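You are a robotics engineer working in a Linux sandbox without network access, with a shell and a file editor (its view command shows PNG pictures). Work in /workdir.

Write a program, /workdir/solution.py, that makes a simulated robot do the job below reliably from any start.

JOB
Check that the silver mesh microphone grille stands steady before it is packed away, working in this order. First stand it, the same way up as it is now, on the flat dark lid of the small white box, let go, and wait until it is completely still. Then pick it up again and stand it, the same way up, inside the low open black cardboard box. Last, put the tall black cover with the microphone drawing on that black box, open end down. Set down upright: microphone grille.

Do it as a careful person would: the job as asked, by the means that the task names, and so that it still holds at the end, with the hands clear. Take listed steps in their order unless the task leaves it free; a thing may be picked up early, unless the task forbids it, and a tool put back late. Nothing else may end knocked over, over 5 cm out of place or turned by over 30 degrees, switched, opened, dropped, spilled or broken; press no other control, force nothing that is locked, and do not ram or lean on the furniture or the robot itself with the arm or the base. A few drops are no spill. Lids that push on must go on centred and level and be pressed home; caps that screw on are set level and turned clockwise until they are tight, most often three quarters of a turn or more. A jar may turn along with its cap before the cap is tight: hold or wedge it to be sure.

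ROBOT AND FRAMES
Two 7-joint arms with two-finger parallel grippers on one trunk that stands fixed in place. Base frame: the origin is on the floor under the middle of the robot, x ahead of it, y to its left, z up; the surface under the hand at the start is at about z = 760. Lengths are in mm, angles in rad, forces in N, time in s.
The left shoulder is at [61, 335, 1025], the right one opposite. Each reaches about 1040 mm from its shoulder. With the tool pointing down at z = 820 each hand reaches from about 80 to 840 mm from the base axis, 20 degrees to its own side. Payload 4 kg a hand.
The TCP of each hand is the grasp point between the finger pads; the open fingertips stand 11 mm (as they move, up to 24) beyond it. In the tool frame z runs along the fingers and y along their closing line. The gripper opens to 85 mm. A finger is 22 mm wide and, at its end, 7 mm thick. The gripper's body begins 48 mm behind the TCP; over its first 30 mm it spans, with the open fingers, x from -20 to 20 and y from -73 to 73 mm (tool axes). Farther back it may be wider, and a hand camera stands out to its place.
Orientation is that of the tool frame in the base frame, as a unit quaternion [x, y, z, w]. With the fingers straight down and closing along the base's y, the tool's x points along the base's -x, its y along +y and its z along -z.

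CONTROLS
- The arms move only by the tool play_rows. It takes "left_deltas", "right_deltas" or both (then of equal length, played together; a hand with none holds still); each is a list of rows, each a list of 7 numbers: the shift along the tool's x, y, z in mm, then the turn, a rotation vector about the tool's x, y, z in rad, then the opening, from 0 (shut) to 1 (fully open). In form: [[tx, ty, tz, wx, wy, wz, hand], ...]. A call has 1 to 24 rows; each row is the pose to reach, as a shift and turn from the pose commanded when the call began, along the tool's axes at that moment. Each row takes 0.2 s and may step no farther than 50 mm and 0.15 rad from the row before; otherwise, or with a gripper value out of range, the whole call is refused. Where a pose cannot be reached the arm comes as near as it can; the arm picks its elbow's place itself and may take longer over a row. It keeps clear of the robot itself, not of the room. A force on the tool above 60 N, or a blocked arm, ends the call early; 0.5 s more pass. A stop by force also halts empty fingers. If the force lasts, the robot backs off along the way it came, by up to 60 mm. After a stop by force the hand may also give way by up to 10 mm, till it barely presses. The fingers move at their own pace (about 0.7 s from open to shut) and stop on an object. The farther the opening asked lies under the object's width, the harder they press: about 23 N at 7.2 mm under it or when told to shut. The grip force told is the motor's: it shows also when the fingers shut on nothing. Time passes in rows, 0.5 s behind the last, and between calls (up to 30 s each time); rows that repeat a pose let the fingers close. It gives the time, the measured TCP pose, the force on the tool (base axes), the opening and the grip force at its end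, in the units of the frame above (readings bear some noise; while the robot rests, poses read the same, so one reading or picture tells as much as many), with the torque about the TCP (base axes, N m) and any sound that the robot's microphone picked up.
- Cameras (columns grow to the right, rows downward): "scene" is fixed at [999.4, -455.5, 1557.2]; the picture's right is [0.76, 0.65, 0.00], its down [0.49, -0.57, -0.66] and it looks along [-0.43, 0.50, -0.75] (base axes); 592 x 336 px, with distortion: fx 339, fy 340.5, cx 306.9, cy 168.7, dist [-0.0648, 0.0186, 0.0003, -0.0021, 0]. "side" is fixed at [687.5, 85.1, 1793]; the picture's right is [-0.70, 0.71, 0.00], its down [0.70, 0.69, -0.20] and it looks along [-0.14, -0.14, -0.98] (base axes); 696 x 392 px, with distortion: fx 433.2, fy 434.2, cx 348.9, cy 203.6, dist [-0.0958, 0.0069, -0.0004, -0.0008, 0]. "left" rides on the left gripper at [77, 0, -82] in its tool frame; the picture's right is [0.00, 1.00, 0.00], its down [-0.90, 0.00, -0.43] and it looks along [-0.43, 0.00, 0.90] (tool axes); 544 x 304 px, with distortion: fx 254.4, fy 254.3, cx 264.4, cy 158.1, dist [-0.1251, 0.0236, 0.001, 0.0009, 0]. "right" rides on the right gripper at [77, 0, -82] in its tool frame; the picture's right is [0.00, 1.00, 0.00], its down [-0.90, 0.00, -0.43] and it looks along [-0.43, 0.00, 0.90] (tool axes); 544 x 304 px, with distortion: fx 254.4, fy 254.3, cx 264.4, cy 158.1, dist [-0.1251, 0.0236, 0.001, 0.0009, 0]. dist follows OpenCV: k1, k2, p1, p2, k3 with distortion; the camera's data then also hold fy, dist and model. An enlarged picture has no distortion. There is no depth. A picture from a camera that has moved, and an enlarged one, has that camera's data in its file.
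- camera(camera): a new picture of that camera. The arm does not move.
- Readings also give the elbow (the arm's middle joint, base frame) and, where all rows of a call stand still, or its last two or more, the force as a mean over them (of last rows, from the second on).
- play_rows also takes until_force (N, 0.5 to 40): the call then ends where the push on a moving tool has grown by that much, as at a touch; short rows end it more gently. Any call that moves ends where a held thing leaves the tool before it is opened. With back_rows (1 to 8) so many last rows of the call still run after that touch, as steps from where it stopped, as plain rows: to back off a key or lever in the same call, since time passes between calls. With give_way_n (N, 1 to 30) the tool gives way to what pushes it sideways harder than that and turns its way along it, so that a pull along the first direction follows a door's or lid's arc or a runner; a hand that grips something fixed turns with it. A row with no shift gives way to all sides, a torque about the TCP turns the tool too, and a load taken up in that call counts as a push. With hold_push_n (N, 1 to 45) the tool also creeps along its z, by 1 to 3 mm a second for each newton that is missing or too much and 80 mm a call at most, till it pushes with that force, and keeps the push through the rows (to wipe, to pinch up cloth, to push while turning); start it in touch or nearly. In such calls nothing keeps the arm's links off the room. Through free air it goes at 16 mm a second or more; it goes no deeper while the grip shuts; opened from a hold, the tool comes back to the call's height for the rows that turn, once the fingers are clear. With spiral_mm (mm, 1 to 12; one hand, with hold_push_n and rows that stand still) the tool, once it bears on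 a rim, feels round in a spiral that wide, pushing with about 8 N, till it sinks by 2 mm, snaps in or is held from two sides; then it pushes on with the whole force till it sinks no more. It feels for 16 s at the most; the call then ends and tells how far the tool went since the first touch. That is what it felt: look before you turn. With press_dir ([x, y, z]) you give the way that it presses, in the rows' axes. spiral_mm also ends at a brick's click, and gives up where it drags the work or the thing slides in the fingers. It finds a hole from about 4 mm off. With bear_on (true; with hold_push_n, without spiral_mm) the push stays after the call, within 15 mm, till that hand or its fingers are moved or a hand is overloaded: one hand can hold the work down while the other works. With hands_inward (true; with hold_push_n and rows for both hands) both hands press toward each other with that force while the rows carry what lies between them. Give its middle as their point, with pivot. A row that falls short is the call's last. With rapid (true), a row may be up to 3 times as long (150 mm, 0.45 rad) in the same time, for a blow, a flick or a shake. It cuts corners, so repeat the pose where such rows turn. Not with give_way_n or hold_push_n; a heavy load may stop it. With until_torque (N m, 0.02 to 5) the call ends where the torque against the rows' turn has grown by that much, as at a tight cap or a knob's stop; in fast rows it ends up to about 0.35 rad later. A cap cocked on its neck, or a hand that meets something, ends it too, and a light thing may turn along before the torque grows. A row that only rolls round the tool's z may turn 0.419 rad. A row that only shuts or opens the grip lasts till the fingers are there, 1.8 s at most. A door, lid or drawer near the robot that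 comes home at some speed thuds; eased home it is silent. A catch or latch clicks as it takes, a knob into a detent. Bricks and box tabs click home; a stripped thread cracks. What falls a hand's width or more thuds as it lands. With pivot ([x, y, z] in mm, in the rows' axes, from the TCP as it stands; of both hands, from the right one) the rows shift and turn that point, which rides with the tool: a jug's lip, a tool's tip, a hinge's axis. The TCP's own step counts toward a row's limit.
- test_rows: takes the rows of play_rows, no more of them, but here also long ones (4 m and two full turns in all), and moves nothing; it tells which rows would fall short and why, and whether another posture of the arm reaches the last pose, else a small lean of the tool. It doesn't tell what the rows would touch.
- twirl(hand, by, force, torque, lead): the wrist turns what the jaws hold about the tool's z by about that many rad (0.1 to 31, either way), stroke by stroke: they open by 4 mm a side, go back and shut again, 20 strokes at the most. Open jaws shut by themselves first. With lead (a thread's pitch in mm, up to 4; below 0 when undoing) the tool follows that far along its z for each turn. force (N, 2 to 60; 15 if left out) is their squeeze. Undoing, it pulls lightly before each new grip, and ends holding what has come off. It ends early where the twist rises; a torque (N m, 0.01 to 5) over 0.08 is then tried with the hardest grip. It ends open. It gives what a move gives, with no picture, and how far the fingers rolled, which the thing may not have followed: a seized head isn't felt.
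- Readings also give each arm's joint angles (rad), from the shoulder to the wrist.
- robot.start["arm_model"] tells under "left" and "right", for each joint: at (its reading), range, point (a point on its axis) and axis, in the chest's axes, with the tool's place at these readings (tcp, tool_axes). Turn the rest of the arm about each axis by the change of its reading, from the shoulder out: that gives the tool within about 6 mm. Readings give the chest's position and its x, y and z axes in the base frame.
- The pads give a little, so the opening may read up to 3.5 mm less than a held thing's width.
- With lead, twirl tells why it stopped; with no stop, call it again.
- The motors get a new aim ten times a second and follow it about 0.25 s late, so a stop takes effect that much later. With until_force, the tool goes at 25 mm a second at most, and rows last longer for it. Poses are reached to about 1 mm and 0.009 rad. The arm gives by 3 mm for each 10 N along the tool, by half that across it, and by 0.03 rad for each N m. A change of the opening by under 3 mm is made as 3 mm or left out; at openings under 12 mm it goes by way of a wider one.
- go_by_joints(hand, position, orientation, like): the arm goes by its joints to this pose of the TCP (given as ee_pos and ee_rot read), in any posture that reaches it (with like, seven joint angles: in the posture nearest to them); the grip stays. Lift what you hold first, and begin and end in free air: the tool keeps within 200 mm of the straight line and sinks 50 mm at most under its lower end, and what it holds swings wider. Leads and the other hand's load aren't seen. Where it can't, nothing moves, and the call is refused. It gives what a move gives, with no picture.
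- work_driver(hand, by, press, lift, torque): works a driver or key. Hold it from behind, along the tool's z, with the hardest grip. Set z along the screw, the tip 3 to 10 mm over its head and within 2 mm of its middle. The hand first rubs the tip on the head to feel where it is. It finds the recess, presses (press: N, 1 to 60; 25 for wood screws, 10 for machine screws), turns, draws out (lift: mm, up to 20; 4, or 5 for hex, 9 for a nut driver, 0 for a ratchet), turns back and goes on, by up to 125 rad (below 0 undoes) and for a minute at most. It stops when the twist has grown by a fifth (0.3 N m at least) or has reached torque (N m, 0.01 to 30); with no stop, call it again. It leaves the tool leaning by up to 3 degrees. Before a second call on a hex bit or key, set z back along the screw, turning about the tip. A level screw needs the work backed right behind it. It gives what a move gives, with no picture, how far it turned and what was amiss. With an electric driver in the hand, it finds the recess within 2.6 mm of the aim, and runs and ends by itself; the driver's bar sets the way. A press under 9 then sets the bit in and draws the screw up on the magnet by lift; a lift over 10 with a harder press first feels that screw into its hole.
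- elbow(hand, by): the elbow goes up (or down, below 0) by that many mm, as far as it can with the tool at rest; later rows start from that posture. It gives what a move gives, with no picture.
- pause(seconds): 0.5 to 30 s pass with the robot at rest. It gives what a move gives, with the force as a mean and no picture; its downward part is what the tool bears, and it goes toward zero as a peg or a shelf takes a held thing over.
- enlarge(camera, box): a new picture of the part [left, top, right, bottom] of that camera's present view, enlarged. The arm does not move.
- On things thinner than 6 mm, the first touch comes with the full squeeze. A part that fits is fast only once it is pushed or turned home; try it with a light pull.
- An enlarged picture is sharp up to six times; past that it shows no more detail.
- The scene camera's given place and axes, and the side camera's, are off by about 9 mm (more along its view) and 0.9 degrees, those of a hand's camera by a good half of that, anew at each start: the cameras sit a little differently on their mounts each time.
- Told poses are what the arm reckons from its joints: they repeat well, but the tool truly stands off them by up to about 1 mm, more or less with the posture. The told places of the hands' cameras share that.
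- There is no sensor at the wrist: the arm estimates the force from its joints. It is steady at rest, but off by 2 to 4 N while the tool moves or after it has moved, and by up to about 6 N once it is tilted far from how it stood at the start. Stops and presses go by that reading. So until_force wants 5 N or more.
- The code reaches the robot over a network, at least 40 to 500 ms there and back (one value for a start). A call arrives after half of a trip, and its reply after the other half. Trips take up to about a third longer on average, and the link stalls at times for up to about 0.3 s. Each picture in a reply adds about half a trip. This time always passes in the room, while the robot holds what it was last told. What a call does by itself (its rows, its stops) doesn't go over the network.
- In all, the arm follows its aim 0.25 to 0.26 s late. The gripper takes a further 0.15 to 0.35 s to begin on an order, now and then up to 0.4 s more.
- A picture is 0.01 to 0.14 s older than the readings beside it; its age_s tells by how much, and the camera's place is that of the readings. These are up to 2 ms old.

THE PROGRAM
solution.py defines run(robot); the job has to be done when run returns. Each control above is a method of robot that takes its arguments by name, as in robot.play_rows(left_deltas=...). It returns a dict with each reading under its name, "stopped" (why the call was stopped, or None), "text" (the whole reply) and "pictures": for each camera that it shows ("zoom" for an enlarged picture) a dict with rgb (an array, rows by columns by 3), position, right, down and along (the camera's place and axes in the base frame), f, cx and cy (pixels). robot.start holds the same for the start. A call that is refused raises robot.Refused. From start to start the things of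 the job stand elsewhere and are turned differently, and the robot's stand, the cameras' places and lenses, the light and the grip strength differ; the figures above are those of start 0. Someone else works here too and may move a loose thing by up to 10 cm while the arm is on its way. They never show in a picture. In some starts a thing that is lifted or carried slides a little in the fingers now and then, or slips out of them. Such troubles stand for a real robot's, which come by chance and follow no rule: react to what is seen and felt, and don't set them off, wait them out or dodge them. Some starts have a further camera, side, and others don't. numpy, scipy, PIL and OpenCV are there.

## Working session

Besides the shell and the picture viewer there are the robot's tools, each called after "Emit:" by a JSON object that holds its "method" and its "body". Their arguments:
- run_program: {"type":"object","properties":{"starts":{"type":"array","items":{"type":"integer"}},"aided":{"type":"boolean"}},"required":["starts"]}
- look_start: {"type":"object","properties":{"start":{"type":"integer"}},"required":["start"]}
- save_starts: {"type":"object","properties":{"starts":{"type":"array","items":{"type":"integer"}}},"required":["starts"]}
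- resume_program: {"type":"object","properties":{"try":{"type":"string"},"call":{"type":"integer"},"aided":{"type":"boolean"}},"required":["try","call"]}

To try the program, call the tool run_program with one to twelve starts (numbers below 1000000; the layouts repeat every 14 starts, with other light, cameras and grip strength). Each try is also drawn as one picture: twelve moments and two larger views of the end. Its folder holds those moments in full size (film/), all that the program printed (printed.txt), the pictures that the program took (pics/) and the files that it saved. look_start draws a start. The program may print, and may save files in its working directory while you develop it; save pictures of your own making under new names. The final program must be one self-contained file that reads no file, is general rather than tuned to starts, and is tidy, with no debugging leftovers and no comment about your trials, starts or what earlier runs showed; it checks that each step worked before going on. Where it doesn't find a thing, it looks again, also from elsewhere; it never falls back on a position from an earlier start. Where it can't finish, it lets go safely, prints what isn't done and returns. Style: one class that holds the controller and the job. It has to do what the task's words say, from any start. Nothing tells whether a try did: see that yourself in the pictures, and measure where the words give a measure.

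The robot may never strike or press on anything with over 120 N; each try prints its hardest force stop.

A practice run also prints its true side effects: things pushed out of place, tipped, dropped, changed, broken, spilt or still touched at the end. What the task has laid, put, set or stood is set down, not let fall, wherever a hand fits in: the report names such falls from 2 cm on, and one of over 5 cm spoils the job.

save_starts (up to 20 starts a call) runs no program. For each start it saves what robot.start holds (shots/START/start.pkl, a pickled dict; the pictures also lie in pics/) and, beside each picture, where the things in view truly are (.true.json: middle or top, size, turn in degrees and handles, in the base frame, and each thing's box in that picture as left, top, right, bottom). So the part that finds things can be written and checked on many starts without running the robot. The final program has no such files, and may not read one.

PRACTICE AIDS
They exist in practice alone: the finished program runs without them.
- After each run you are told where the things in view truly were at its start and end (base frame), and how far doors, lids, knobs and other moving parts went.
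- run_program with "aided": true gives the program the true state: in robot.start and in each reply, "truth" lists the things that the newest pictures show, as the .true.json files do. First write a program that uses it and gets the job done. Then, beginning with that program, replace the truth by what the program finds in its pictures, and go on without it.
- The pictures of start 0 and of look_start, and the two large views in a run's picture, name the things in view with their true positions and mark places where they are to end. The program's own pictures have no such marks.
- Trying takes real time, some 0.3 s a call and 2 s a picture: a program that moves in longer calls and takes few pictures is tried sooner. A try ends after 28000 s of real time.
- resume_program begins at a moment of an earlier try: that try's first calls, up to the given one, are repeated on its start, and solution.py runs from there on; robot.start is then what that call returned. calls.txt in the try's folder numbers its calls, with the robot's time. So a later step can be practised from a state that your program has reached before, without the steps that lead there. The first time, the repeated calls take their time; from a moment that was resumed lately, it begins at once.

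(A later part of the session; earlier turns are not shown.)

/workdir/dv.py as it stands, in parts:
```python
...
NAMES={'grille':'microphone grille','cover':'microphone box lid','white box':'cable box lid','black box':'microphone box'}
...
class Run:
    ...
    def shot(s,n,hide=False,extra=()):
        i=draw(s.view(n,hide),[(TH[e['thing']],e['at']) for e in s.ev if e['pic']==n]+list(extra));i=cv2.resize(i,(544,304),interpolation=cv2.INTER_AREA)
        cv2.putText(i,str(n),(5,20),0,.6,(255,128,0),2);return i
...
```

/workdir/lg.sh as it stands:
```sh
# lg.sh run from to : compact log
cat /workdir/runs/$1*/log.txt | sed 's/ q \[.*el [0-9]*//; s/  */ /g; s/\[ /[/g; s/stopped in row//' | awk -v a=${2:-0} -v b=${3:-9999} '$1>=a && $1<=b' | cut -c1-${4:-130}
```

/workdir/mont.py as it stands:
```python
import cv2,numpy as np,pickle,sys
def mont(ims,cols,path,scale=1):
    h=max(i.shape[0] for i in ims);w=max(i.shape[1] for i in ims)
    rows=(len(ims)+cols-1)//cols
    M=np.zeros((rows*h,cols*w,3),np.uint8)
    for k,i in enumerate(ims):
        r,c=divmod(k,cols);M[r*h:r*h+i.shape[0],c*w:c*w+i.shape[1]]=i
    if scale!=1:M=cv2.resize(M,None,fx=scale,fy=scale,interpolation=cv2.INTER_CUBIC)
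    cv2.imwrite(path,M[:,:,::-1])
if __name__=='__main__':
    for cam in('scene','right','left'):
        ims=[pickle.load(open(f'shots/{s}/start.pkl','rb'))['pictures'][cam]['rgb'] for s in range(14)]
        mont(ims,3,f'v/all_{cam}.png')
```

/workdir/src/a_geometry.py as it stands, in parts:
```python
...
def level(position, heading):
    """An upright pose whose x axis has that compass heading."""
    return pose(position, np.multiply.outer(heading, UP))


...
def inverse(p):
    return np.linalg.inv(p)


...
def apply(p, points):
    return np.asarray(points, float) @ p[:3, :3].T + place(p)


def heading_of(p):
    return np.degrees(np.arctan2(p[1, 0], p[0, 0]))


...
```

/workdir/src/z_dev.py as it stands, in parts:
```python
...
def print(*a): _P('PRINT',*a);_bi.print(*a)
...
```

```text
truly, at the start (base frame, mm): microphone grille middle [427.0, 273.0, 787.0], turned 162.0 degrees; cable box lid middle [918.0, -37.0, 807.0], turned -112.0 degrees; microphone box top [943.0, 55.0, 764.0], turned -115.0 degrees; microphone box lid middle [550.0, 43.0, 823.0], turned 99.0 degrees; microphone box middle [943.0, 55.0, 785.0], turned -115.0 degrees; music keyboard cord middle [671.0, -37.0, 768.0]; top c piano key middle [712.0, 96.0, 783.0], turned to -0.0 degrees (shut 0.0, open 4.0); earphone case lid middle [480.0, 500.0, 779.0], turned to -0.0 degrees (shut 0.0, open 120.0); high b piano key middle [721.0, 114.0, 783.0], turned to -0.0 degrees (shut 0.0, open 4.0); earphone case middle [480.0, 500.0, 766.0], turned -90.0 degrees
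truly, at the end (base frame, mm): microphone grille middle [934.0, 64.0, 791.0], turned -168.0 degrees; cable box lid middle [918.0, -38.0, 807.0], turned -112.0 degrees; microphone box top [946.0, 57.0, 764.0], turned -115.0 degrees; microphone box lid middle [947.0, 57.0, 827.0], turned 65.0 degrees; microphone box middle [946.0, 57.0, 785.0], turned -115.0 degrees; high a piano key middle [731.0, 133.0, 783.0], turned to -0.0 degrees (shut 0.0, open 4.0); high g piano key middle [743.0, 150.0, 783.0], turned to -0.0 degrees (shut 0.0, open 4.0); high b piano key middle [721.0, 114.0, 783.0], turned to -0.0 degrees (shut 0.0, open 4.0); high f piano key middle [759.0, 165.0, 783.0], turned to -0.0 degrees (shut 0.0, open 4.0); top c piano key middle [712.0, 96.0, 783.0], turned to -0.0 degrees (shut 0.0, open 4.0); high e piano key middle [770.0, 179.0, 783.0], turned to -0.0 degrees (shut 0.0, open 4.0); high g sharp piano key middle [760.0, 125.0, 787.0], turned to -0.0 degrees (shut 0.0, open 4.0); high a sharp piano key middle [747.0, 108.0, 787.0], turned to -0.0 degrees (shut 0.0, open 4.0); high f sharp piano key middle [772.0, 141.0, 787.0], turned to -0.0 degrees (shut 0.0, open 4.0); high d piano key middle [780.0, 199.0, 783.0], turned to -0.0 degrees (shut 0.0, open 4.0); high d sharp piano key middle [796.0, 174.0, 787.0], turned to -0.0 degrees (shut 0.0, open 4.0)
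truly, parts that move: top c piano key turns from 0 (shut) to 4 (open) degrees: -0 at the start, -0 to -0 on the way, -0 at the end; earphone case lid turns from 0 (shut) to 120 (open) degrees: -0 at the start, -0 to -0 on the way, -0 at the end; high b piano key turns from 0 (shut) to 4 (open) degrees: -0 at the start, -0 to -0 on the way, -0 at the end; high a piano key turns from 0 (shut) to 4 (open) degrees: -0 at the start, -0 to -0 on the way, -0 at the end; high g piano key turns from 0 (shut) to 4 (open) degrees: -0 at the start, -0 to -0 on the way, -0 at the end; high a sharp piano key turns from 0 (shut) to 4 (open) degrees: -0 at the start, -0 to -0 on the way, -0 at the end; high g sharp piano key turns from 0 (shut) to 4 (open) degrees: -0 at the start, -0 to -0 on the way, -0 at the end; high f sharp piano key turns from 0 (shut) to 4 (open) degrees: -0 at the start, -0 to -0 on the way, -0 at the end
Done: the grille stood steady and is packed under its cover.

start 37: the program ran to its end; ended at 252 s after 180 calls; force stops 0; side effects: none; picture: runs/020_start37/film.png
truly, at the start (base frame, mm): microphone grille middle [411.0, 166.0, 787.0], turned 38.0 degrees; cable box lid middle [868.0, -87.0, 807.0], turned -112.0 degrees; microphone box top [893.0, 5.0, 764.0], turned -115.0 degrees; microphone box lid middle [473.0, -135.0, 823.0], turned 152.0 degrees; microphone box middle [893.0, 5.0, 785.0], turned -115.0 degrees; top c piano key middle [662.0, 46.0, 783.0], turned to -0.0 degrees (shut 0.0, open 4.0); high b piano key middle [671.0, 64.0, 783.0], turned to -0.0 degrees (shut 0.0, open 4.0); high a piano key middle [681.0, 83.0, 783.0], turned to -0.0 degrees (shut 0.0, open 4.0); high g piano key middle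 [693.0, 100.0, 783.0], turned to -0.0 degrees (shut 0.0, open 4.0); earphone case lid middle [430.0, 450.0, 779.0], turned to -0.0 degrees (shut 0.0, open 120.0); high f piano key middle [709.0, 115.0, 783.0], turned to -0.0 degrees (shut 0.0, open 4.0); music keyboard cord middle [621.0, -87.0, 768.0]; high a sharp piano key middle [697.0, 58.0, 787.0], turned to -0.0 degrees (shut 0.0, open 4.0); earphone case middle [430.0, 450.0, 766.0], turned -90.0 degrees; high g sharp piano key middle [710.0, 75.0, 787.0], turned to -0.0 degrees (shut 0.0, open 4.0); high e piano key middle [720.0, 129.0, 783.0], turned to -0.0 degrees (shut 0.0, open 4.0)
truly, at the end (base frame, mm): microphone grille middle [883.0, 14.0, 791.0], turned 83.0 degrees; cable box lid middle [868.0, -88.0, 807.0], turned -112.0 degrees; microphone box top [897.0, 7.0, 764.0], turned -115.0 degrees; microphone box lid middle [897.0, 7.0, 827.0], turned -115.0 degrees; microphone box middle [897.0, 7.0, 785.0], turned -115.0 degrees; high g piano key middle [693.0, 100.0, 783.0], turned to -0.0 degrees (shut 0.0, open 4.0); high a piano key middle [681.0, 83.0, 783.0], turned to -0.0 degrees (shut 0.0, open 4.0); high f piano key middle [709.0, 115.0, 783.0], turned to -0.0 degrees (shut 0.0, open 4.0); high b piano key middle [671.0, 64.0, 783.0], turned to -0.0 degrees (shut 0.0, open 4.0); high g sharp piano key middle [710.0, 75.0, 787.0], turned to -0.0 degrees (shut 0.0, open 4.0); high f sharp piano key middle [722.0, 91.0, 787.0], turned to -0.0 degrees (shut 0.0, open 4.0); high a sharp piano key middle [697.0, 58.0, 787.0], turned to -0.0 degrees (shut 0.0, open 4.0); high e piano key middle [720.0, 129.0, 783.0], turned to -0.0 degrees (shut 0.0, open 4.0); top c piano key middle [662.0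, 46.0, 783.0], turned to -0.0 degrees (shut 0.0, open 4.0); high d sharp piano key middle [746.0, 124.0, 787.0], turned to -0.0 degrees (shut 0.0, open 4.0); high d piano key middle [730.0, 149.0, 783.0], turned to -0.0 degrees (shut 0.0, open 4.0)
truly, parts that move: top c piano key turns from 0 (shut) to 4 (open) degrees: -0 at the start, -0 to -0 on the way, -0 at the end; high b piano key turns from 0 (shut) to 4 (open) degrees: -0 at the start, -0 to -0 on the way, -0 at the end; high a piano key turns from 0 (shut) to 4 (open) degrees: -0 at the start, -0 to -0 on the way, -0 at the end; high g piano key turns from 0 (shut) to 4 (open) degrees: -0 at the start, -0 to -0 on the way, -0 at the end; earphone case lid turns from 0 (shut) to 120 (open) degrees: -0 at the start, -0 to -0 on the way, -0 at the end; high f piano key turns from 0 (shut) to 4 (open) degrees: -0 at the start, -0 to -0 on the way, -0 at the end; high a sharp piano key turns from 0 (shut) to 4 (open) degrees: -0 at the start, -0 to -0 on the way, -0 at the end; high g sharp piano key turns from 0 (shut) to 4 (open) degrees: -0 at the start, -0 to -0 on the way, -0 at the end
Done: the grille stood steady and is packed under its cover.

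start 38: the program ran to its end; ended at 222 s after 177 calls; force stops 0; side effects: none; picture: runs/020_start38/film.png
truly, at the start (base frame, mm): microphone grille middle [384.0, 81.0, 787.0], turned 144.0 degrees; cable box lid middle [868.0, -138.0, 807.0], turned -112.0 degrees; microphone box top [893.0, -45.0, 764.0], turned -115.0 degrees; microphone box lid middle [485.0, -84.0, 823.0], turned -8.0 degrees; microphone box middle [893.0, -45.0, 785.0], turned -115.0 degrees; mouse pad middle [653.0, 284.0, 761.0], turned -118.0 degrees; sticky note middle [834.0, 251.0, 1002.0], turned -112.0 degrees; earphone case lid middle [430.0, 400.0, 779.0], turned to -0.0 degrees (shut 0.0, open 120.0); high g piano key middle [693.0, 50.0, 783.0], turned to -0.0 degrees (shut 0.0, open 4.0); computer mouse middle [685.0, 339.0, 786.0], turned -108.0 degrees; high a piano key middle [681.0, 33.0, 783.0], turned to -0.0 degrees (shut 0.0, open 4.0); right mouse button middle [716.0, 310.0, 786.0], slid to -0.0 (shut 0.0, open 1.0); high f piano key middle [709.0, 64.0, 783.0], turned to -0.0 degrees (shut 0.0, open 4.0); high e piano key middle [720.0, 79.0, 783.0], turned to -0.0 degrees (shut 0.0, open 4.0); high d piano key middle [730.0, 99.0, 783.0], turned to -0.0 degrees (shut 0.0, open 4.0); high b piano key middle [671.0, 13.0, 783.0], turned to -0.0 degrees (shut 0.0, open 4.0)
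truly, at the end (base frame, mm): microphone grille middle [881.0, -37.0, 791.0], turned -155.0 degrees; cable box lid middle [868.0, -138.0, 807.0], turned -112.0 degrees; microphone box top [896.0, -43.0, 764.0], turned -115.0 degrees; microphone box lid middle [896.0, -44.0, 827.0], turned 65.0 degrees; microphone box middle [896.0, -43.0, 785.0], turned -115.0 degrees; high g piano key middle [693.0, 50.0, 783.0], turned to -0.0 degrees (shut 0.0, open 4.0); high a piano key middle [681.0, 33.0, 783.0], turned to -0.0 degrees (shut 0.0, open 4.0); high f piano key middle [709.0, 64.0, 783.0], turned to -0.0 degrees (shut 0.0, open 4.0); high b piano key middle [671.0, 13.0, 783.0], turned to -0.0 degrees (shut 0.0, open 4.0); high g sharp piano key middle [710.0, 25.0, 787.0], turned to -0.0 degrees (shut 0.0, open 4.0); high f sharp piano key middle [722.0, 41.0, 787.0], turned to -0.0 degrees (shut 0.0, open 4.0); high a sharp piano key middle [697.0, 8.0, 787.0], turned to -0.0 degrees (shut 0.0, open 4.0); high e piano key middle [720.0, 79.0, 783.0], turned to -0.0 degrees (shut 0.0, open 4.0); top c piano key middle [662.0, -4.0, 783.0], turned to -0.0 degrees (shut 0.0, open 4.0); high d piano key middle [730.0, 99.0, 783.0], turned to -0.0 degrees (shut 0.0, open 4.0); high d sharp piano key middle [746.0, 74.0, 787.0], turned to -0.0 degrees (shut 0.0, open 4.0)
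truly, parts that move: earphone case lid turns from 0 (shut) to 120 (open) degrees: -0 at the start, -0 to -0 on the way, -0 at the end; high g piano key turns from 0 (shut) to 4 (open) degrees: -0 at the start, -0 to -0 on the way, -0 at the end; high a piano key turns from 0 (shut) to 4 (open) degrees: -0 at the start, -0 to -0 on the way, -0 at the end; right mouse button slides from 0 (shut) to 1 (open) mm: -0 at the start, -0 to -0 on the way, -0 at the end; high f piano key turns from 0 (shut) to 4 (open) degrees: -0 at the start, -0 to -0 on the way, -0 at the end; high e piano key turns from 0 (shut) to 4 (open) degrees: -0 at the start, -0 to -0 on the way, -0 at the end; high d piano key turns from 0 (shut) to 4 (open) degrees: -0 at the start, -0 to -0 on the way, -0 at the end; high b piano key turns from 0 (shut) to 4 (open) degrees: -0 at the start, -0 to -0 on the way, -0 at the end
Done: the grille stood steady and is packed under its cover.

start 39: the program ran to its end; ended at 222 s after 169 calls; force stops 0; side effects: none; picture: runs/020_start39/film.png
truly, at the start (base frame, mm): microphone grille middle [416.0, 24.0, 787.0], turned 146.0 degrees; cable box lid middle [868.0, -87.0, 807.0], turned -112.0 degrees; microphone box top [893.0, 5.0, 764.0], turned -115.0 degrees; microphone box lid middle [515.0, -15.0, 823.0], turned -19.0 degrees; microphone box middle [893.0, 5.0, 785.0], turned -115.0 degrees; music keyboard cord middle [621.0, -87.0, 768.0]; earphone case lid middle [430.0, 450.0, 779.0], turned to -0.0 degrees (shut 0.0, open 120.0); earphone case middle [430.0, 450.0, 766.0], turned -90.0 degrees; high b piano key middle [671.0, 64.0, 783.0], turned to -0.0 degrees (shut 0.0, open 4.0); top c piano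 key middle [662.0, 46.0, 783.0], turned to -0.0 degrees (shut 0.0, open 4.0); high a piano key middle [681.0, 83.0, 783.0], turned to -0.0 degrees (shut 0.0, open 4.0); high g piano key middle [693.0, 100.0, 783.0], turned to -0.0 degrees (shut 0.0, open 4.0); mouse pad middle [653.0, 334.0, 761.0], turned -118.0 degrees; high f piano key middle [709.0, 115.0, 783.0], turned to -0.0 degrees (shut 0.0, open 4.0); high a sharp piano key middle [697.0, 58.0, 787.0], turned to -0.0 degrees (shut 0.0, open 4.0); high e piano key middle [720.0, 129.0, 783.0], turned to -0.0 degrees (shut 0.0, open 4.0)
truly, at the end (base frame, mm): microphone grille middle [884.0, 15.0, 791.0], turned -169.0 degrees; cable box lid middle [868.0, -88.0, 807.0], turned -112.0 degrees; microphone box top [898.0, 7.0, 764.0], turned -115.0 degrees; microphone box lid middle [897.0, 7.0, 827.0], turned 65.0 degrees; microphone box middle [898.0, 7.0, 785.0], turned -115.0 degrees; high g piano key middle [693.0, 100.0, 783.0], turned to -0.0 degrees (shut 0.0, open 4.0); high a piano key middle [681.0, 83.0, 783.0], turned to -0.0 degrees (shut 0.0, open 4.0); high f piano key middle [709.0, 115.0, 783.0], turned to -0.0 degrees (shut 0.0, open 4.0); high g sharp piano key middle [710.0, 75.0, 787.0], turned to -0.0 degrees (shut 0.0, open 4.0); high b piano key middle [671.0, 64.0, 783.0], turned to -0.0 degrees (shut 0.0, open 4.0); high f sharp piano key middle [722.0, 91.0, 787.0], turned to -0.0 degrees (shut 0.0, open 4.0); high a sharp piano key middle [697.0, 58.0, 787.0], turned to -0.0 degrees (shut 0.0, open 4.0); high e piano key middle [720.0, 129.0, 783.0], turned to -0.0 degrees (shut 0.0, open 4.0); top c piano key middle [662.0, 46.0, 783.0], turned to -0.0 degrees (shut 0.0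, open 4.0); high d piano key middle [730.0, 149.0, 783.0], turned to -0.0 degrees (shut 0.0, open 4.0); high d sharp piano key middle [746.0, 124.0, 787.0], turned to -0.0 degrees (shut 0.0, open 4.0)
truly, parts that move: earphone case lid turns from 0 (shut) to 120 (open) degrees: -0 at the start, -0 to -0 on the way, -0 at the end; high b piano key turns from 0 (shut) to 4 (open) degrees: -0 at the start, -0 to -0 on the way, -0 at the end; top c piano key turns from 0 (shut) to 4 (open) degrees: -0 at the start, -0 to -0 on the way, -0 at the end; high a piano key turns from 0 (shut) to 4 (open) degrees: -0 at the start, -0 to -0 on the way, -0 at the end; high g piano key turns from 0 (shut) to 4 (open) degrees: -0 at the start, -0 to -0 on the way, -0 at the end; high f piano key turns from 0 (shut) to 4 (open) degrees: -0 at the start, -0 to -0 on the way, -0 at the end; high a sharp piano key turns from 0 (shut) to 4 (open) degrees: -0 at the start, -0 to -0 on the way, -0 at the end; high e piano key turns from 0 (shut) to 4 (open) degrees: -0 at the start, -0 to -0 on the way, -0 at the end
Done: the grille stood steady and is packed under its cover.

start 40: the program ran to its end; ended at 855 s after 473 calls; force stops 0; side effects: none; picture: runs/020_start40/film.png
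truly, at the start (base frame, mm): microphone grille middle [351.0, 171.0, 787.0], turned -150.0 degrees; cable box lid middle [868.0, -38.0, 807.0], turned -112.0 degrees; microphone box top [893.0, 55.0, 764.0], turned -115.0 degrees; microphone box lid middle [482.0, -70.0, 823.0], turned 139.0 degrees; microphone box middle [893.0, 55.0, 785.0], turned -115.0 degrees; earphone case lid middle [430.0, 500.0, 779.0], turned to -0.0 degrees (shut 0.0, open 120.0); music keyboard cord middle [621.0, -37.0, 768.0]; mouse pad middle [653.0, 384.0, 761.0], turned -118.0 degrees; earphone case middle [430.0, 500.0, 766.0], turned -90.0 degrees; sticky note middle [834.0, 351.0, 1002.0], turned -112.0 degrees; high a piano key middle [681.0, 133.0, 783.0], turned to -0.0 degrees (shut 0.0, open 4.0); high g piano key middle [693.0, 150.0, 783.0], turned to -0.0 degrees (shut 0.0, open 4.0); high b piano key middle [671.0, 113.0, 783.0], turned to -0.0 degrees (shut 0.0, open 4.0); top c piano key middle [662.0, 96.0, 783.0], turned to -0.0 degrees (shut 0.0, open 4.0); high f piano key middle [709.0, 164.0, 783.0], turned to -0.0 degrees (shut 0.0, open 4.0); computer mouse middle [685.0, 439.0, 786.0], turned -108.0 degrees
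truly, at the end (base frame, mm): microphone grille middle [878.0, 20.0, 838.0], turned -93.0 degrees; cable box lid middle [868.0, -38.0, 807.0], turned -112.0 degrees; microphone box top [893.0, 55.0, 764.0], turned -115.0 degrees; microphone box lid middle [482.0, -70.0, 823.0], turned 139.0 degrees; microphone box middle [893.0, 55.0, 785.0], turned -115.0 degrees; music keyboard cord middle [621.0, -37.0, 768.0]; top c piano key middle [662.0, 96.0, 783.0], turned to -0.0 degrees (shut 0.0, open 4.0); high b piano key middle [671.0, 113.0, 783.0], turned to -0.0 degrees (shut 0.0, open 4.0); high a sharp piano key middle [697.0, 108.0, 787.0], turned to -0.0 degrees (shut 0.0, open 4.0); high a piano key middle [681.0, 133.0, 783.0], turned to -0.0 degrees (shut 0.0, open 4.0); high g sharp piano key middle [710.0, 125.0, 787.0], turned to -0.0 degrees (shut 0.0, open 4.0); high g piano key middle [693.0, 150.0, 783.0], turned to -0.0 degrees (shut 0.0, open 4.0); high f sharp piano key middle [722.0, 141.0, 787.0], turned to -0.0 degrees (shut 0.0, open 4.0); high f piano key middle [709.0, 164.0, 783.0], turned to -0.0 degrees (shut 0.0, open 4.0); wooden palm rest middle [773.0, 81.0, 770.0], turned -124.0 degrees; high e piano key middle [720.0, 179.0, 783.0], turned to -0.0 degrees (shut 0.0, open 4.0)
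truly, parts that move: earphone case lid turns from 0 (shut) to 120 (open) degrees: -0 at the start, -0 to -0 on the way, -0 at the end; high a piano key turns from 0 (shut) to 4 (open) degrees: -0 at the start, -0 to -0 on the way, -0 at the end; high g piano key turns from 0 (shut) to 4 (open) degrees: -0 at the start, -0 to -0 on the way, -0 at the end; high b piano key turns from 0 (shut) to 4 (open) degrees: -0 at the start, -0 to -0 on the way, -0 at the end; top c piano key turns from 0 (shut) to 4 (open) degrees: -0 at the start, -0 to -0 on the way, -0 at the end; high f piano key turns from 0 (shut) to 4 (open) degrees: -0 at the start, -0 to -0 on the way, -0 at the end; high e piano key turns from 0 (shut) to 4 (open) degrees: -0 at the start, -0 to -0 on the way, -0 at the end; high a sharp piano key turns from 0 (shut) to 4 (open) degrees: -0 at the start, -0 to -0 on the way, -0 at the end
Setback: the hand did not get through: stopped in row 4 (left hand): the held thing left the tool; the commanded pose is now the measured one
Setback: the grille was not found
Setback: the grille was not found
Setback: the grille was not found
Setback: the grille was not found
Not done: standing the grille in the black box; putting the cover on the black box

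start 41: the program ran to its end; ended at 248 s after 173 calls; force stops 0; side effects: none; picture: runs/020_start41/film.png
truly, at the start (base frame, mm): microphone grille middle [285.0, -6.0, 787.0], turned -7.0 degrees; cable box lid middle [868.0, -138.0, 807.0], turned -112.0 degrees; microphone box top [893.0, -45.0, 764.0], turned -115.0 degrees; microphone box lid middle [478.0, -126.0, 823.0], turned -1.0 degrees; microphone box middle [893.0, -45.0, 785.0], turned -115.0 degrees; music keyboard cord middle [621.0, -137.0, 768.0]; top c piano key middle [662.0, -4.0, 783.0], turned to -0.0 degrees (shut 0.0, open 4.0); high b piano key middle [671.0, 13.0, 783.0], turned to -0.0 degrees (shut 0.0, open 4.0); high a piano key middle [681.0, 33.0, 783.0], turned to -0.0 degrees (shut 0.0, open 4.0); high g piano key middle [693.0, 50.0, 783.0], turned to -0.0 degrees (shut 0.0, open 4.0); high a sharp piano key middle [697.0, 8.0, 787.0], turned to -0.0 degrees (shut 0.0, open 4.0); high f piano key middle [709.0, 64.0, 783.0], turned to -0.0 degrees (shut 0.0, open 4.0); sticky note middle [834.0, 251.0, 1002.0], turned -112.0 degrees; high g sharp piano key middle [710.0, 25.0, 787.0], turned to -0.0 degrees (shut 0.0, open 4.0); high e piano key middle [720.0, 79.0, 783.0], turned to -0.0 degrees (shut 0.0, open 4.0); high f sharp piano key middle [722.0, 41.0, 787.0], turned to -0.0 degrees (shut 0.0, open 4.0)
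truly, at the end (base frame, mm): microphone grille middle [883.0, -38.0, 791.0], turned 77.0 degrees; cable box lid middle [868.0, -138.0, 807.0], turned -112.0 degrees; microphone box top [897.0, -45.0, 764.0], turned -115.0 degrees; microphone box lid middle [897.0, -44.0, 827.0], turned 65.0 degrees; microphone box middle [897.0, -45.0, 785.0], turned -115.0 degrees; high g piano key middle [693.0, 50.0, 783.0], turned to -0.0 degrees (shut 0.0, open 4.0); high a piano key middle [681.0, 33.0, 783.0], turned to -0.0 degrees (shut 0.0, open 4.0); high f piano key middle [709.0, 64.0, 783.0], turned to -0.0 degrees (shut 0.0, open 4.0); high g sharp piano key middle [710.0, 25.0, 787.0], turned to -0.0 degrees (shut 0.0, open 4.0); high b piano key middle [671.0, 13.0, 783.0], turned to -0.0 degrees (shut 0.0, open 4.0); high f sharp piano key middle [722.0, 41.0, 787.0], turned to -0.0 degrees (shut 0.0, open 4.0); high a sharp piano key middle [697.0, 8.0, 787.0], turned to -0.0 degrees (shut 0.0, open 4.0); high e piano key middle [720.0, 79.0, 783.0], turned to -0.0 degrees (shut 0.0, open 4.0); top c piano key middle [662.0, -4.0, 783.0], turned to -0.0 degrees (shut 0.0, open 4.0); high d piano key middle [730.0, 99.0, 783.0], turned to -0.0 degrees (shut 0.0, open 4.0); high d sharp piano key middle [746.0, 74.0, 787.0], turned to -0.0 degrees (shut 0.0, open 4.0)
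truly, parts that move: top c piano key turns from 0 (shut) to 4 (open) degrees: -0 at the start, -0 to -0 on the way, -0 at the end; high b piano key turns from 0 (shut) to 4 (open) degrees: -0 at the start, -0 to -0 on the way, -0 at the end; high a piano key turns from 0 (shut) to 4 (open) degrees: -0 at the start, -0 to -0 on the way, -0 at the end; high g piano key turns from 0 (shut) to 4 (open) degrees: -0 at the start, -0 to -0 on the way, -0 at the end; high a sharp piano key turns from 0 (shut) to 4 (open) degrees: -0 at the start, -0 to -0 on the way, -0 at the end; high f piano key turns from 0 (shut) to 4 (open) degrees: -0 at the start, -0 to -0 on the way, -0 at the end; high g sharp piano key turns from 0 (shut) to 4 (open) degrees: -0 at the start, -0 to -0 on the way, -0 at the end; high e piano key turns from 0 (shut) to 4 (open) degrees: -0 at the start, -0 to -0 on the way, -0 at the end
Done: the grille stood steady and is packed under its cover.
```

```bash
cd /workdir; n=$(grep -n "left the tool" runs/020_start40/log.txt | head -1 | cut -d: -f2 | awk '{print $1}'); sh lg.sh 020_start40 $((n-16)) $((n+18)) 150; echo; n=$(grep "Setback" runs/020_start31/log.txt | head -1 | awk '{print $1}'); sh lg.sh 020_start31 $((n-14)) $((n+12)) 150; grep -l MOVED runs/020*/log.txt; grep MOVED runs/020*/log.txt | cut -c1-170
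```

```text
 72 126.9 play [796.3 85.9 954.2] az -19 t 55 F [-0.8, 0.0, -3.8] w 64.3 0.1 
 73 128.3 play [815.5 -11.1 954.8] az -24 t 55 F [-0.5, -0.9, -3.6] w 64.3 0.0 
 75 128.3 see grille pic 37 [867.5 -36.3 809.3] err [0.5 -0.3 -1.2 0. 0. 0. ] m 1.00 0.71 0.00
 76 130.1 play [815.4 -11.8 954.8] az -24 t 55 F [-0.1, -1.1, -4.6] w 48.5 0.2 
 77 131.2 play [847.6 -27.3 929.7] az -25 t 55 F [-0.5, 1.4, -5.2] w 48.5 0.0 
 79 131.2 see grille pic 39 [866.7 -36. 809.3] err [-0.3 0. -1.2 0. 0. 0. ] m 1.00 0.69 0.00
 80 134.6 play [856.3 -30.7 878.9] az -25 t 55 F [-0.9, -0.2, -4.3] w 48.5 0.1 
 82 134.6 see grille pic 41 [867.1 -36.2 809.3] err [0.1 -0.2 -1.2 0. 0. 0. ] m 1.00 0.72 0.00
 83 136.6 play [856. -31.2 879. ] az -25 t 55 F [-0.5, -0.7, -4.2] w 31.7 18.2 
 85 138.0 play [855.8 -31.4 890.9] az -25 t 55 F [-0.6, -1.0, -6.7] w 31.7 17.4 
 86 138.0 load grille pic 43 [866.6 -37.3 821.2] err [-0.4 -0.2 -2.3 0. 0.1 1. ] shift [0. 0. 0.] [0. 0. 0.]
 87 138.0 see black box pic 44 [892.4 54.8 760. ] err [-0.6 -0.2 0. -0.5 0. 0. ] m 0.29 0.72 0.00
 88 140.3 play [867.7 61.9 892.8] az -25 t 55 F [0.0, -0.4, -4.5] w 27.6 0.0 STOP  4 (left hand): the held thing left the tool; the commanded pose is 
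 88 140.3 PRINT Setback: the hand did not get through:  4 (left hand): the held thing left the tool; the commanded pose is now the measured one
 89 141.4 paus [867.7 61.8 892.8] az -25 t 55 F [0.0, -0.5, -4.4] w 27.6 0.0 
 90 142.6 play [867.7 61.8 892.8] az -25 t 55 F [-0.1, -0.5, -4.4] w 34.3 0.0 
 91 143.8 play [867.8 61.7 922. ] az -25 t 55 F [-0.8, -0.5, -4.5] w 34.3 0.1 
 92 145.2 play [867.6 61.6 922.5] az -25 t 55 F [-0.9, -0.8, -4.1] w 85.2 0.0 
 93 145.9 play [867.6 62.1 939.3] az -25 t 55 F [0.5, -0.8, -4.0] w 85.2 0.1 
 94 147.3 play [797.7 87.3 941. ] az -18 t 55 F [0.3, -0.8, -4.4] w 85.2 0.0 
 96 147.3 see black box pic 46 [892.2 55.2 760. ] err [-0.8 0.2 0. 0.3 0. 0. ] m 1.00 0.65 0.13
 97 148.6 play [797.1 86.5 954.7] az -19 t 55 F [0.2, 0.1, -4.7] w 85.2 0.0 
 98 150.0 play [815.7 -12.7 955.3] az -24 t 55 F [-0.1, -0.1, -4.4] w 85.2 0.0 
100 150.0 NOT grille pic 48 [899.7 31.5 770.5] err [21.7 11.5 -40. 0. 0. 17. ] m 1.00 0.47 0.00
101 150.0 NOT grille pic 49 [807.8 -127. 793.7] err [-70.2 -147. -16.8 0. 0. 17. ] m 0.10 0.52 0.00
102 150.0 NOT grille pic 50 [801.9 -134.1 785.7] err [-76.1 -154.1 -24.8 0. 0. 17. ] m 0.12 0.49 0.00
103 152.0 play [815.3 -12.6 955.2] az -25 t 55 F [0.3, -0.7, -3.9] w 85.2 0.0 
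104 152.9 play [814.9 -12.4 970.4] az -24 t 55 F [-0.1, -0.8, -5.2] w 85.2 0.1 
105 154.6 play [655.9 60.8 990.2] az -25 t 55 F [0.6, -0.8, -4.1] w 85.2 0.1 
106 160.2 go_b [419.6 149.8 1089.9] az -110 t 20 F [2.1, -0.5, -0.3] w 85.2 0.0 

122 165.1 play [493.4 -137.1 882.6] az -106 t 55 F [0.0, 0.3, -0.8] w 70.0 9.5 
128 165.1 load cover pic 67 [482.3 -174.4 771.3] err [0.2 2.4 0.3 0.4 0.2 0. ] shift [-0. 0.3 0.1] [0. 0. 0.]
129 169.2 play [493.9 -137.1 971.6] az -106 t 55 F [-0.7, -1.0, -0.2] w 66.4 0.0 STOP  3 (left hand): the held thing left the tool; the commanded pose
130 173.5 play [678. -124.1 970.9] az -25 t 55 F [-1.5, -1.1, 0.0] w 66.4 0.0 
133 173.5 PRINT Setback: the cover does not show in the fingers
134 175.9 paus [678. -124.1 970.9] az -25 t 55 F [-1.5, -1.2, 0.0] w 66.4 0.0 
135 177.9 play [678. -124.1 970.9] az -25 t 55 F [-1.5, -1.1, 0.1] w 73.2 0.0 
136 179.1 play [678. -124.3 1001.7] az -25 t 55 F [-0.3, -0.8, -1.8] w 73.2 0.0 
137 180.3 play [677.6 -124.9 1001.9] az -25 t 55 F [-0.2, -0.9, -1.3] w 85.2 0.0 
138 181.1 play [643.2 -108.7 1000.9] az -25 t 55 F [-0.2, -0.7, -3.2] w 85.2 0.0 
139 184.5 go_b [656.3 117. 990. ] az -25 t 55 F [-0.5, -0.2, -0.8] w 85.2 0.0 
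140 186.1 play [812.1 43.7 943.5] az -25 t 55 F [-2.2, -0.6, -0.5] w 85.2 0.1 
141 186.1 see cover pic 71 [881.6 18.5 758. ] err [379.2 127.9 -2. -4. 1.8 0. ] m 1.00 0.50 0.10
142 187.3 play [800.5 44.2 944.3] az -21 t 55 F [0.1, -0.3, -1.6] w 85.2 0.0 
143 188.1 play [799.7 42.6 940.6] az -21 t 55 F [-0.5, -0.2, -1.4] w 85.2 0.0 
145 188.1 see black box pic 73 [892.8 6.2 760. ] err [-0.2 1.2 0. 0.1 0. 0. ] m 1.00 0.71 0.00
```

```bash
cd /workdir; python - <<'E'
from dv import *
R=Run('020_start31')
for n in range(58,76):
    r=R.rec[n-1];t=r['T']['microphone box lid'];print(n,r['n'],t['centre'],t['yaw'],t['tilt'],r['w'])
R2=Run('020_start40')
mont([R.shot(n) for n in (65,68,71)]+[R2.shot(n) for n in (45,47,48)],3,'v/a.png')
E
sh lg.sh 020_start31 108 122 150;  sh lg.sh 020_start31 145 165 150; grep -n "left the tool" -A3 runs/020_start31/calls.txt | head
```

```text
58 117 [483.0, -177.0, 823.0] 164.0 0 84.8
59 119 [482.0, -177.0, 823.0] 164.0 0 70.0
60 120 [482.0, -177.0, 823.0] 164.0 0 70.0
61 121 [482.0, -177.0, 823.0] 164.0 0 70.0
62 123 [482.0, -177.0, 834.0] 164.0 0 70.0
63 124 [482.0, -177.0, 834.0] 164.0 0 70.0
64 125 [482.0, -177.0, 834.0] 164.0 0 70.0
65 126 [482.0, -177.0, 834.0] 164.0 0 70.0
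66 127 [482.0, -177.0, 834.0] 164.0 0 70.0
67 128 [482.0, -177.0, 834.0] 164.0 0 70.0
68 131 [501.0, -108.0, 823.0] 165.0 0 66.4
69 132 [501.0, -108.0, 823.0] 165.0 0 66.4
70 133 [501.0, -108.0, 823.0] 165.0 0 66.4
71 141 [501.0, -108.0, 823.0] 165.0 0 85.2
72 144 [501.0, -108.0, 823.0] 165.0 0 85.2
73 145 [501.0, -108.0, 823.0] 165.0 0 85.2
74 149 [501.0, -108.0, 823.0] 165.0 0 85.2
75 150 [501.0, -108.0, 823.0] 165.0 0 85.2
108 154.7 go_b [498.4 -120.1 991.4] az -106 t 55 F [-1.3, -0.8, -0.7] w 84.8 0.1 
110 154.7 see cover pic 54 [482.8 -175.4 760. ] err [-0.2 1.6 0. -0.2 0. 0. ] m 1.00 0.68 0.00
111 156.2 play [498.4 -120.2 991.2] az -106 t 55 F [-1.4, -0.8, -0.6] w 84.8 0.1 
112 157.4 play [495.2 -128.5 921.1] az -106 t 56 F [-1.6, 0.3, 1.7] w 84.8 0.2 
114 157.4 see cover pic 56 [483.3 -174.6 760. ] err [0.3 2.4 0. -0. 0. 0. ] m 1.00 0.68 0.00
115 160.6 play [494.1 -137.4 870.6] az -106 t 55 F [-0.7, 0.9, 1.4] w 84.8 0.0 
117 160.6 see cover pic 58 [483.2 -175.2 760. ] err [0.2 1.8 0. 0.2 0. 0. ] m 0.83 0.68 0.00
118 162.6 play [494.1 -137.4 871.3] az -106 t 55 F [-0.9, 0.9, 1.1] w 70.0 9.8 
122 165.1 play [493.4 -137.1 882.6] az -106 t 55 F [0.0, 0.3, -0.8] w 70.0 9.5 
145 188.1 see black box pic 73 [892.8 6.2 760. ] err [-0.2 1.2 0. 0.1 0. 0. ] m 1.00 0.71 0.00
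146 189.7 play [798.9 42.1 970. ] az -21 t 55 F [-0.2, 0.2, -0.5] w 85.2 0.0 
147 191.4 play [650.5 100.6 990.5] az -21 t 55 F [0.8, -1.1, 0.2] w 85.2 0.2 
148 196.2 go_b [499.5 -118.4 991. ] az -106 t 55 F [-1.7, -0.7, 2.0] w 85.2 0.0 
150 196.2 see cover pic 75 [500.8 -107.3 760. ] err [-0.2 0.7 0. -0.4 0. 0. ] m 0.58 0.77 0.00
151 198.1 play [515.8 -50.8 991.1] az -105 t 55 F [-1.4, 0.2, 1.7] w 85.2 0.0 
153 198.1 see cover pic 77 [501. -106.4 760. ] err [-0. 1.6 0. -0.4 0. 0. ] m 1.00 0.71 0.00
154 199.5 play [516.2 -51. 991.1] az -106 t 55 F [-1.6, 0.3, 1.4] w 85.2 0.1 
155 200.7 play [513.9 -59.8 920.7] az -105 t 55 F [-0.8, 1.0, 1.1] w 85.2 0.1 
157 200.7 see cover pic 79 [501.7 -105.7 760. ] err [0.7 2.3 0. -0.5 0. 0. ] m 1.00 0.70 0.00
158 204.0 play [512.2 -68.6 871.1] az -105 t 55 F [-2.5, 1.3, 0.4] w 85.2 0.1 
160 204.0 see cover pic 81 [502. -105.9 760. ] err [1. 2.1 0. -0.4 0. 0. ] m 0.83 0.73 0.00
161 205.8 play [512.5 -68.2 871.3] az -106 t 55 F [-2.1, 1.1, 0.9] w 70.0 8.6 
165 208.3 play [511.6 -68.5 883.3] az -106 t 55 F [-1.5, 0.7, -0.9] w 70.0 9.1 
```

View /workdir/v/a.png

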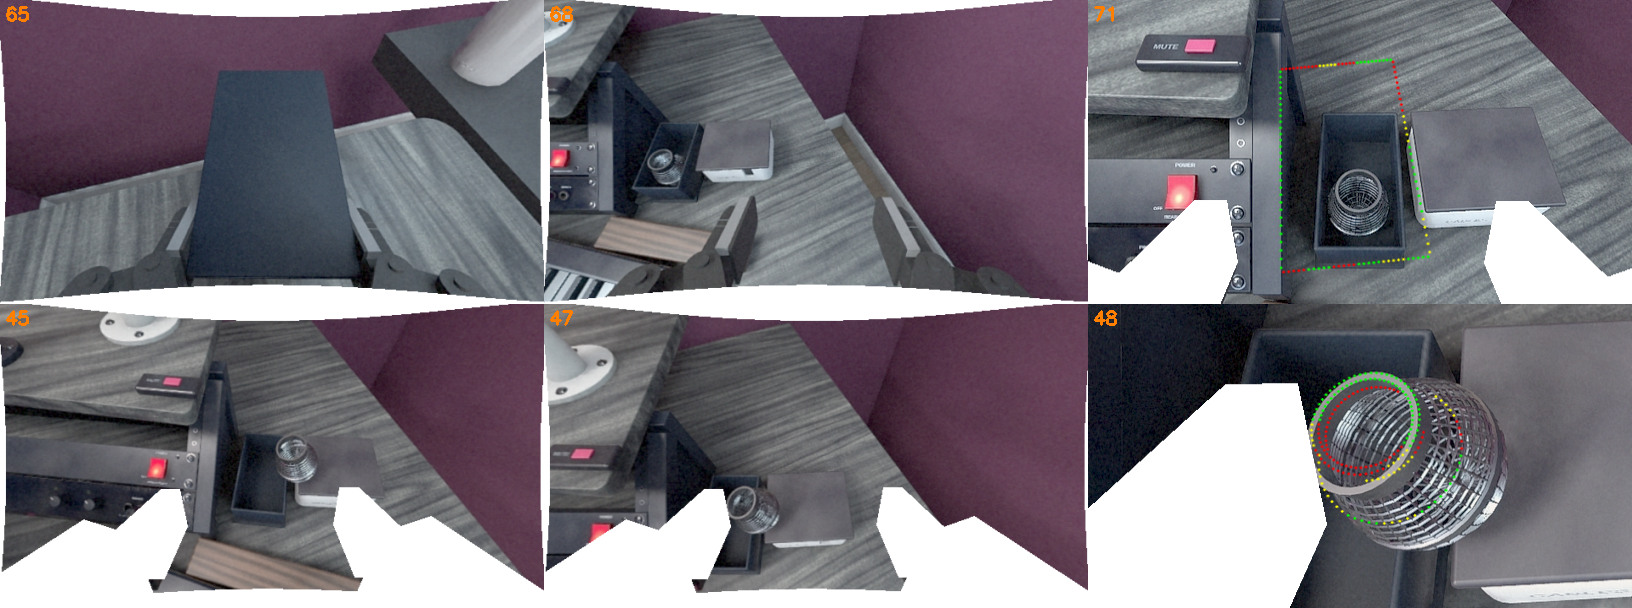

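```bash
cd /workdir; cat > sl.py <<'E'
from dv import *
import sys
for d in sorted(glob.glob('/workdir/runs/'+sys.argv[1]+'*')):
    R=Run(d.split('/')[-1]);prev=None;out=[]
    for n,r in enumerate(R.rec,1):
        if not r['load']: prev=None;continue
        t=r['T'][NAMES[r['load'][0]]];c=apply(inverse(r['tool']),t['centre'])
        if prev is not None and (np.linalg.norm(c-prev[0])>2.2 or abs(t['tilt']-prev[1])>2):
            w=r['tool'][:3,:3]@(c-prev[0]);h=level((0,0,0),heading_of(r['tool']))[:3,:3].T@w
            out.append('%s%.0f@%d [%.0f %.0f %.0f] t%d'%(r['load'][0][0],r['w'],r['n'],*h,t['tilt']))
        prev=(c,t['tilt'])
    print(d.split('/')[-1],'; '.join(out))
E
python sl.py 01[679]; python sl.py 020
```

```text
016_start15 g48@51 [-1 -1 2] t0; c70@130 [-1 0 2] t0; c70@147 [-1 0 0] t8; c70@156 [1 -1 0] t0
016_start18 c70@147 [0 -2 1] t8; c70@156 [0 1 -0] t0
017_start14 c70@150 [-0 0 -1] t8; c70@159 [1 -0 -1] t1
017_start16 g48@81 [0 0 -9] t1; c70@160 [-5 -1 -9] t7; c70@170 [-4 1 -5] t5; c70@178 [0 -1 0] t8; c70@190 [0 0 0] t1
017_start17 g46@50 [-2 -1 -2] t0; c70@140 [-2 -0 -5] t7; c70@152 [-2 0 -4] t3; c70@164 [0 0 -0] t0; c70@175 [1 -1 -0] t8; c70@184 [-0 1 0] t0
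017_start19 c70@129 [-5 1 -9] t6; c70@139 [-0 0 1] t0; c70@147 [1 -1 0] t8; c70@159 [-1 -0 -0] t0; c70@178 [0 -0 -0] t8; c70@190 [1 1 0] t0
017_start20 c70@197 [0 1 0] t8; c70@209 [-1 0 0] t1
017_start21 c70@178 [2 -0 0] t1; c70@192 [-0 0 -1] t8; c70@201 [-0 -0 1] t0
017_start22 g46@50 [-2 -0 -2] t0; g30@149 [-1 0 -5] t1; g30@194 [-1 0 -5] t1
017_start23 g46@50 [-2 -1 -2] t0; c70@132 [-0 1 -2] t1; c70@143 [-2 0 -3] t7; c70@155 [-0 1 -8] t1; c70@167 [-3 0 -2] t4; c70@176 [1 -1 0] t0; c70@181 [-0 0 -1] t8; c70@190 [-0 0 -0] t0
017_start24 g48@50 [2 -1 1] t0; c70@146 [-0 0 0] t8; c70@158 [0 -0 0] t0
017_start25 c70@142 [0 -1 -0] t8; c70@151 [-0 1 0] t0
017_start26 c70@142 [-1 -0 0] t8; c70@154 [0 -0 -1] t0
017_start27 c70@143 [1 -0 0] t8; c70@155 [-1 0 0] t0
019_start22 g46@50 [-2 0 -1] t0; c70@128 [-1 1 -2] t2; c70@142 [0 -0 0] t8; c70@154 [-0 0 -0] t0
019_start28 c70@127 [-6 -0 -9] t8; c70@137 [-0 -0 1] t0; c70@142 [0 -1 -0] t8; c70@151 [0 -1 -1] t0
019_start29 c70@141 [0 -1 -1] t8; c70@150 [0 -0 -0] t0
019_start30 
020_start30 c70@145 [-0 0 -1] t8; c70@154 [-0 1 -0] t0
020_start31 c66@131 [-209 -59 -99] t0; c70@180 [-3 1 -4] t4; c70@188 [-3 -1 -6] t7; c70@200 [1 -1 -0] t0
020_start32 c70@139 [-0 1 0] t8; c70@148 [0 -1 1] t0
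020_start33 c70@140 [-1 0 1] t8; c70@152 [-0 1 1] t0
020_start34 g46@50 [-4 0 -2] t2; c70@140 [-1 0 0] t8; c70@152 [1 -0 0] t1
020_start35 c70@146 [-1 -1 0] t8; c70@158 [0 -0 1] t0
020_start36 c70@145 [-1 1 -0] t9; c70@157 [1 0 0] t1
020_start37 c70@132 [2 0 2] t1; c70@141 [-3 1 -4] t4; c70@149 [1 -1 -0] t9; c70@161 [-0 -0 -0] t0
020_start38 c70@140 [1 0 2] t1; c70@141 [-1 -0 -2] t0; c70@146 [1 -2 -1] t7; c70@158 [0 0 0] t2
020_start39 c70@144 [-0 0 0] t8; c70@153 [0 0 1] t0
020_start40 
020_start41 c70@142 [1 1 -0] t8; c70@151 [-1 -0 -0] t0
```

```bash
cd /workdir; cat src/x1.py; sed -n 74,90p runs/020_start40/calls.txt | cut -c1-150; sh lg.sh 017_start22 138 152 150; sh lg.sh 017_start22 186 200 150
```

```text
def run(robot):
    s=GrillePacker(robot)
    s.move(aimed((420, -400, 1330), 160, -45), hand='right')
    def T():
        r=s.call('camera',camera='scene');t=[t for t in r['truth'] if t['name']=='microphone grille']
        return t[0] if t else None
    home=np.array([480,130,760.])
    for h,tilt,roll in((40,0,0),(60,10,0),(100,0,0),(190,0,0),(190,8,0),(3,15,0),(5,25,0),(6,35,0),(8,45,0)):
        t=T()
        if t is None or t['tilt']>8:print('down',t);break
        at=level((*t['centre'][:2],t['foot_top_z'][0]),-50);g=band_grasp(45)
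        s.grip(70);s.swing(standoff(at@g,10,80));s.move(at@g,step=15);s.grip(43.4)
        s.move(standoff(at@g,0,30));s.move(level(home+h*UP,-50)@pose((0,0,24))@pose(turn=(roll,-tilt,0))@pose((0,0,-24))@g)
        s.grip(85);s.move(shifted(s.aim['left'],60*UP));s.call('pause',seconds=3);t=T()
        print(h,tilt,t and (np.round(np.array(t['centre'])-home),t['tilt'],t['foot_top_z'],t['size']))
    s.move(shifted(s.aim['left'],60*UP));s.call('camera',camera='left')
74 128.3 s camera
75 128.7 s enlarge
76 130.1 s play_rows
77 131.2 s play_rows
78 131.3 s camera
79 131.6 s enlarge
80 134.6 s play_rows
81 134.7 s camera
82 135.1 s enlarge
83 136.6 s play_rows
84 136.7 s enlarge
85 138.0 s play_rows
86 138.1 s enlarge
87 138.6 s enlarge
88 140.3 s play_rows
89 141.4 s pause
90 142.6 s play_rows
138 210.2 play [846.2 100.2 927.1] az -25 t 56 F [-0.2, 2.5, -0.3] w 31.3 18.3 
139 211.7 play [754.2 22.4 927.4] az -25 t 56 F [0.6, 4.0, 0.1] w 31.3 18.8 
140 211.7 load grille pic 68 [765.1 16.4 854.2] err [-0.9 -0.6 -4.3 0. 0.1 0. ] shift [0. -0. 0.] [0. 0. 0.]
142 211.7 see black box pic 70 [945.6 54.5 760. ] err [0.6 -0.5 0. -0.3 0. 0. ] m 1.00 0.70 0.00
143 214.9 play [847.3 99.2 928.6] az -24 t 56 F [0.1, 3.1, 0.2] w 31.3 18.5 
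144 215.8 play [848.1 99.2 896.9] az -24 t 56 F [0.5, 4.9, 1.1] w 31.3 18.4 
145 215.8 load grille pic 71 [859. 93.2 823.7] err [0. -0.8 -4.8 0. 0.1 0. ] shift [-0. 0. 0.] [0. 0. 0.]
147 218.5 play [921.6 67.4 897.7] az -24 t 56 F [0.1, 3.8, -0.4] w 30.4 17.6 
148 221.1 play [921. 67.7 846.8] az -24 t 56 F [0.6, 2.6, -0.6] w 30.4 17.2 
150 221.1 load grille pic 74 [933.4 61.2 769.9] err [0.5 -1.4 -3.6 0. 2.1 1. ] shift [1.6 0.2 -3.7] [-0. -2.1 -0. ]
151 223.9 play [922.3 65.4 837.4] az -25 t 54 F [1.1, 3.3, 2.8] w 30.4 17.3 
152 225.4 paus [922.3 65.5 837.4] az -25 t 54 F [1.0, 3.5, 2.6] w 30.4 16.8 
186 257.1 play [921. 63.2 842.8] az -25 t 55 F [-0.2, 3.0, -0.3] w 31.3 18.7 
187 257.1 load grille pic 87 [932.1 56.9 769.9] err [-0.8 -1.2 -3.6 0. 0.3 0. ] shift [0. 0. -0.] [0. 0. 0.]
188 258.6 play [921.5 62.3 897.9] az -24 t 55 F [0.6, 2.5, -1.2] w 31.3 18.2 
189 260.5 play [847. 101.9 895.6] az -24 t 55 F [0.3, 2.7, 0.1] w 31.3 18.5 
190 260.5 load grille pic 88 [858. 95.1 822.8] err [-0.8 -0.8 -3.7 0. 0.4 0. ] shift [0. -0. 0.] [0. 0. 0.]
191 260.5 see black box pic 89 [948.3 54.5 760. ] err [0.3 -1.5 0. -0.1 0. 0. ] m 0.71 0.63 0.00
192 262.0 play [847.2 102. 926.2] az -24 t 55 F [-0.1, 3.6, -0.1] w 31.3 18.4 
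193 263.6 play [755.8 22.9 926.6] az -24 t 55 F [0.3, 3.5, -0.3] w 30.4 16.9 
195 263.6 load grille pic 91 [765.5 17.1 849.3] err [-1.3 -1. -3.2 0. 0.4 1. ] shift [-1.9 0. -4.5] [0. 0.4 -0. ]
197 263.6 see black box pic 93 [948.1 55.6 760. ] err [0.1 -0.4 0. -0.2 0. 0. ] m 1.00 0.70 0.00
198 266.2 play [837.9 88.6 926.9] az -24 t 56 F [1.1, 2.1, -0.4] w 26.1 0.1 STOP  5 (left hand): the held thing left the tool; the commanded pose is n
198 266.2 PRINT Setback: the hand did not get through:  5 (left hand): the held thing left the tool; the commanded pose is now the measured one
199 267.2 paus [837.9 88.7 926.9] az -25 t 56 F [1.4, 2.9, -1.3] w 27.3 0.0 
200 268.4 play [837.9 88.6 926.9] az -25 t 56 F [1.4, 2.9, -1.2] w 34.5 0.0 
```

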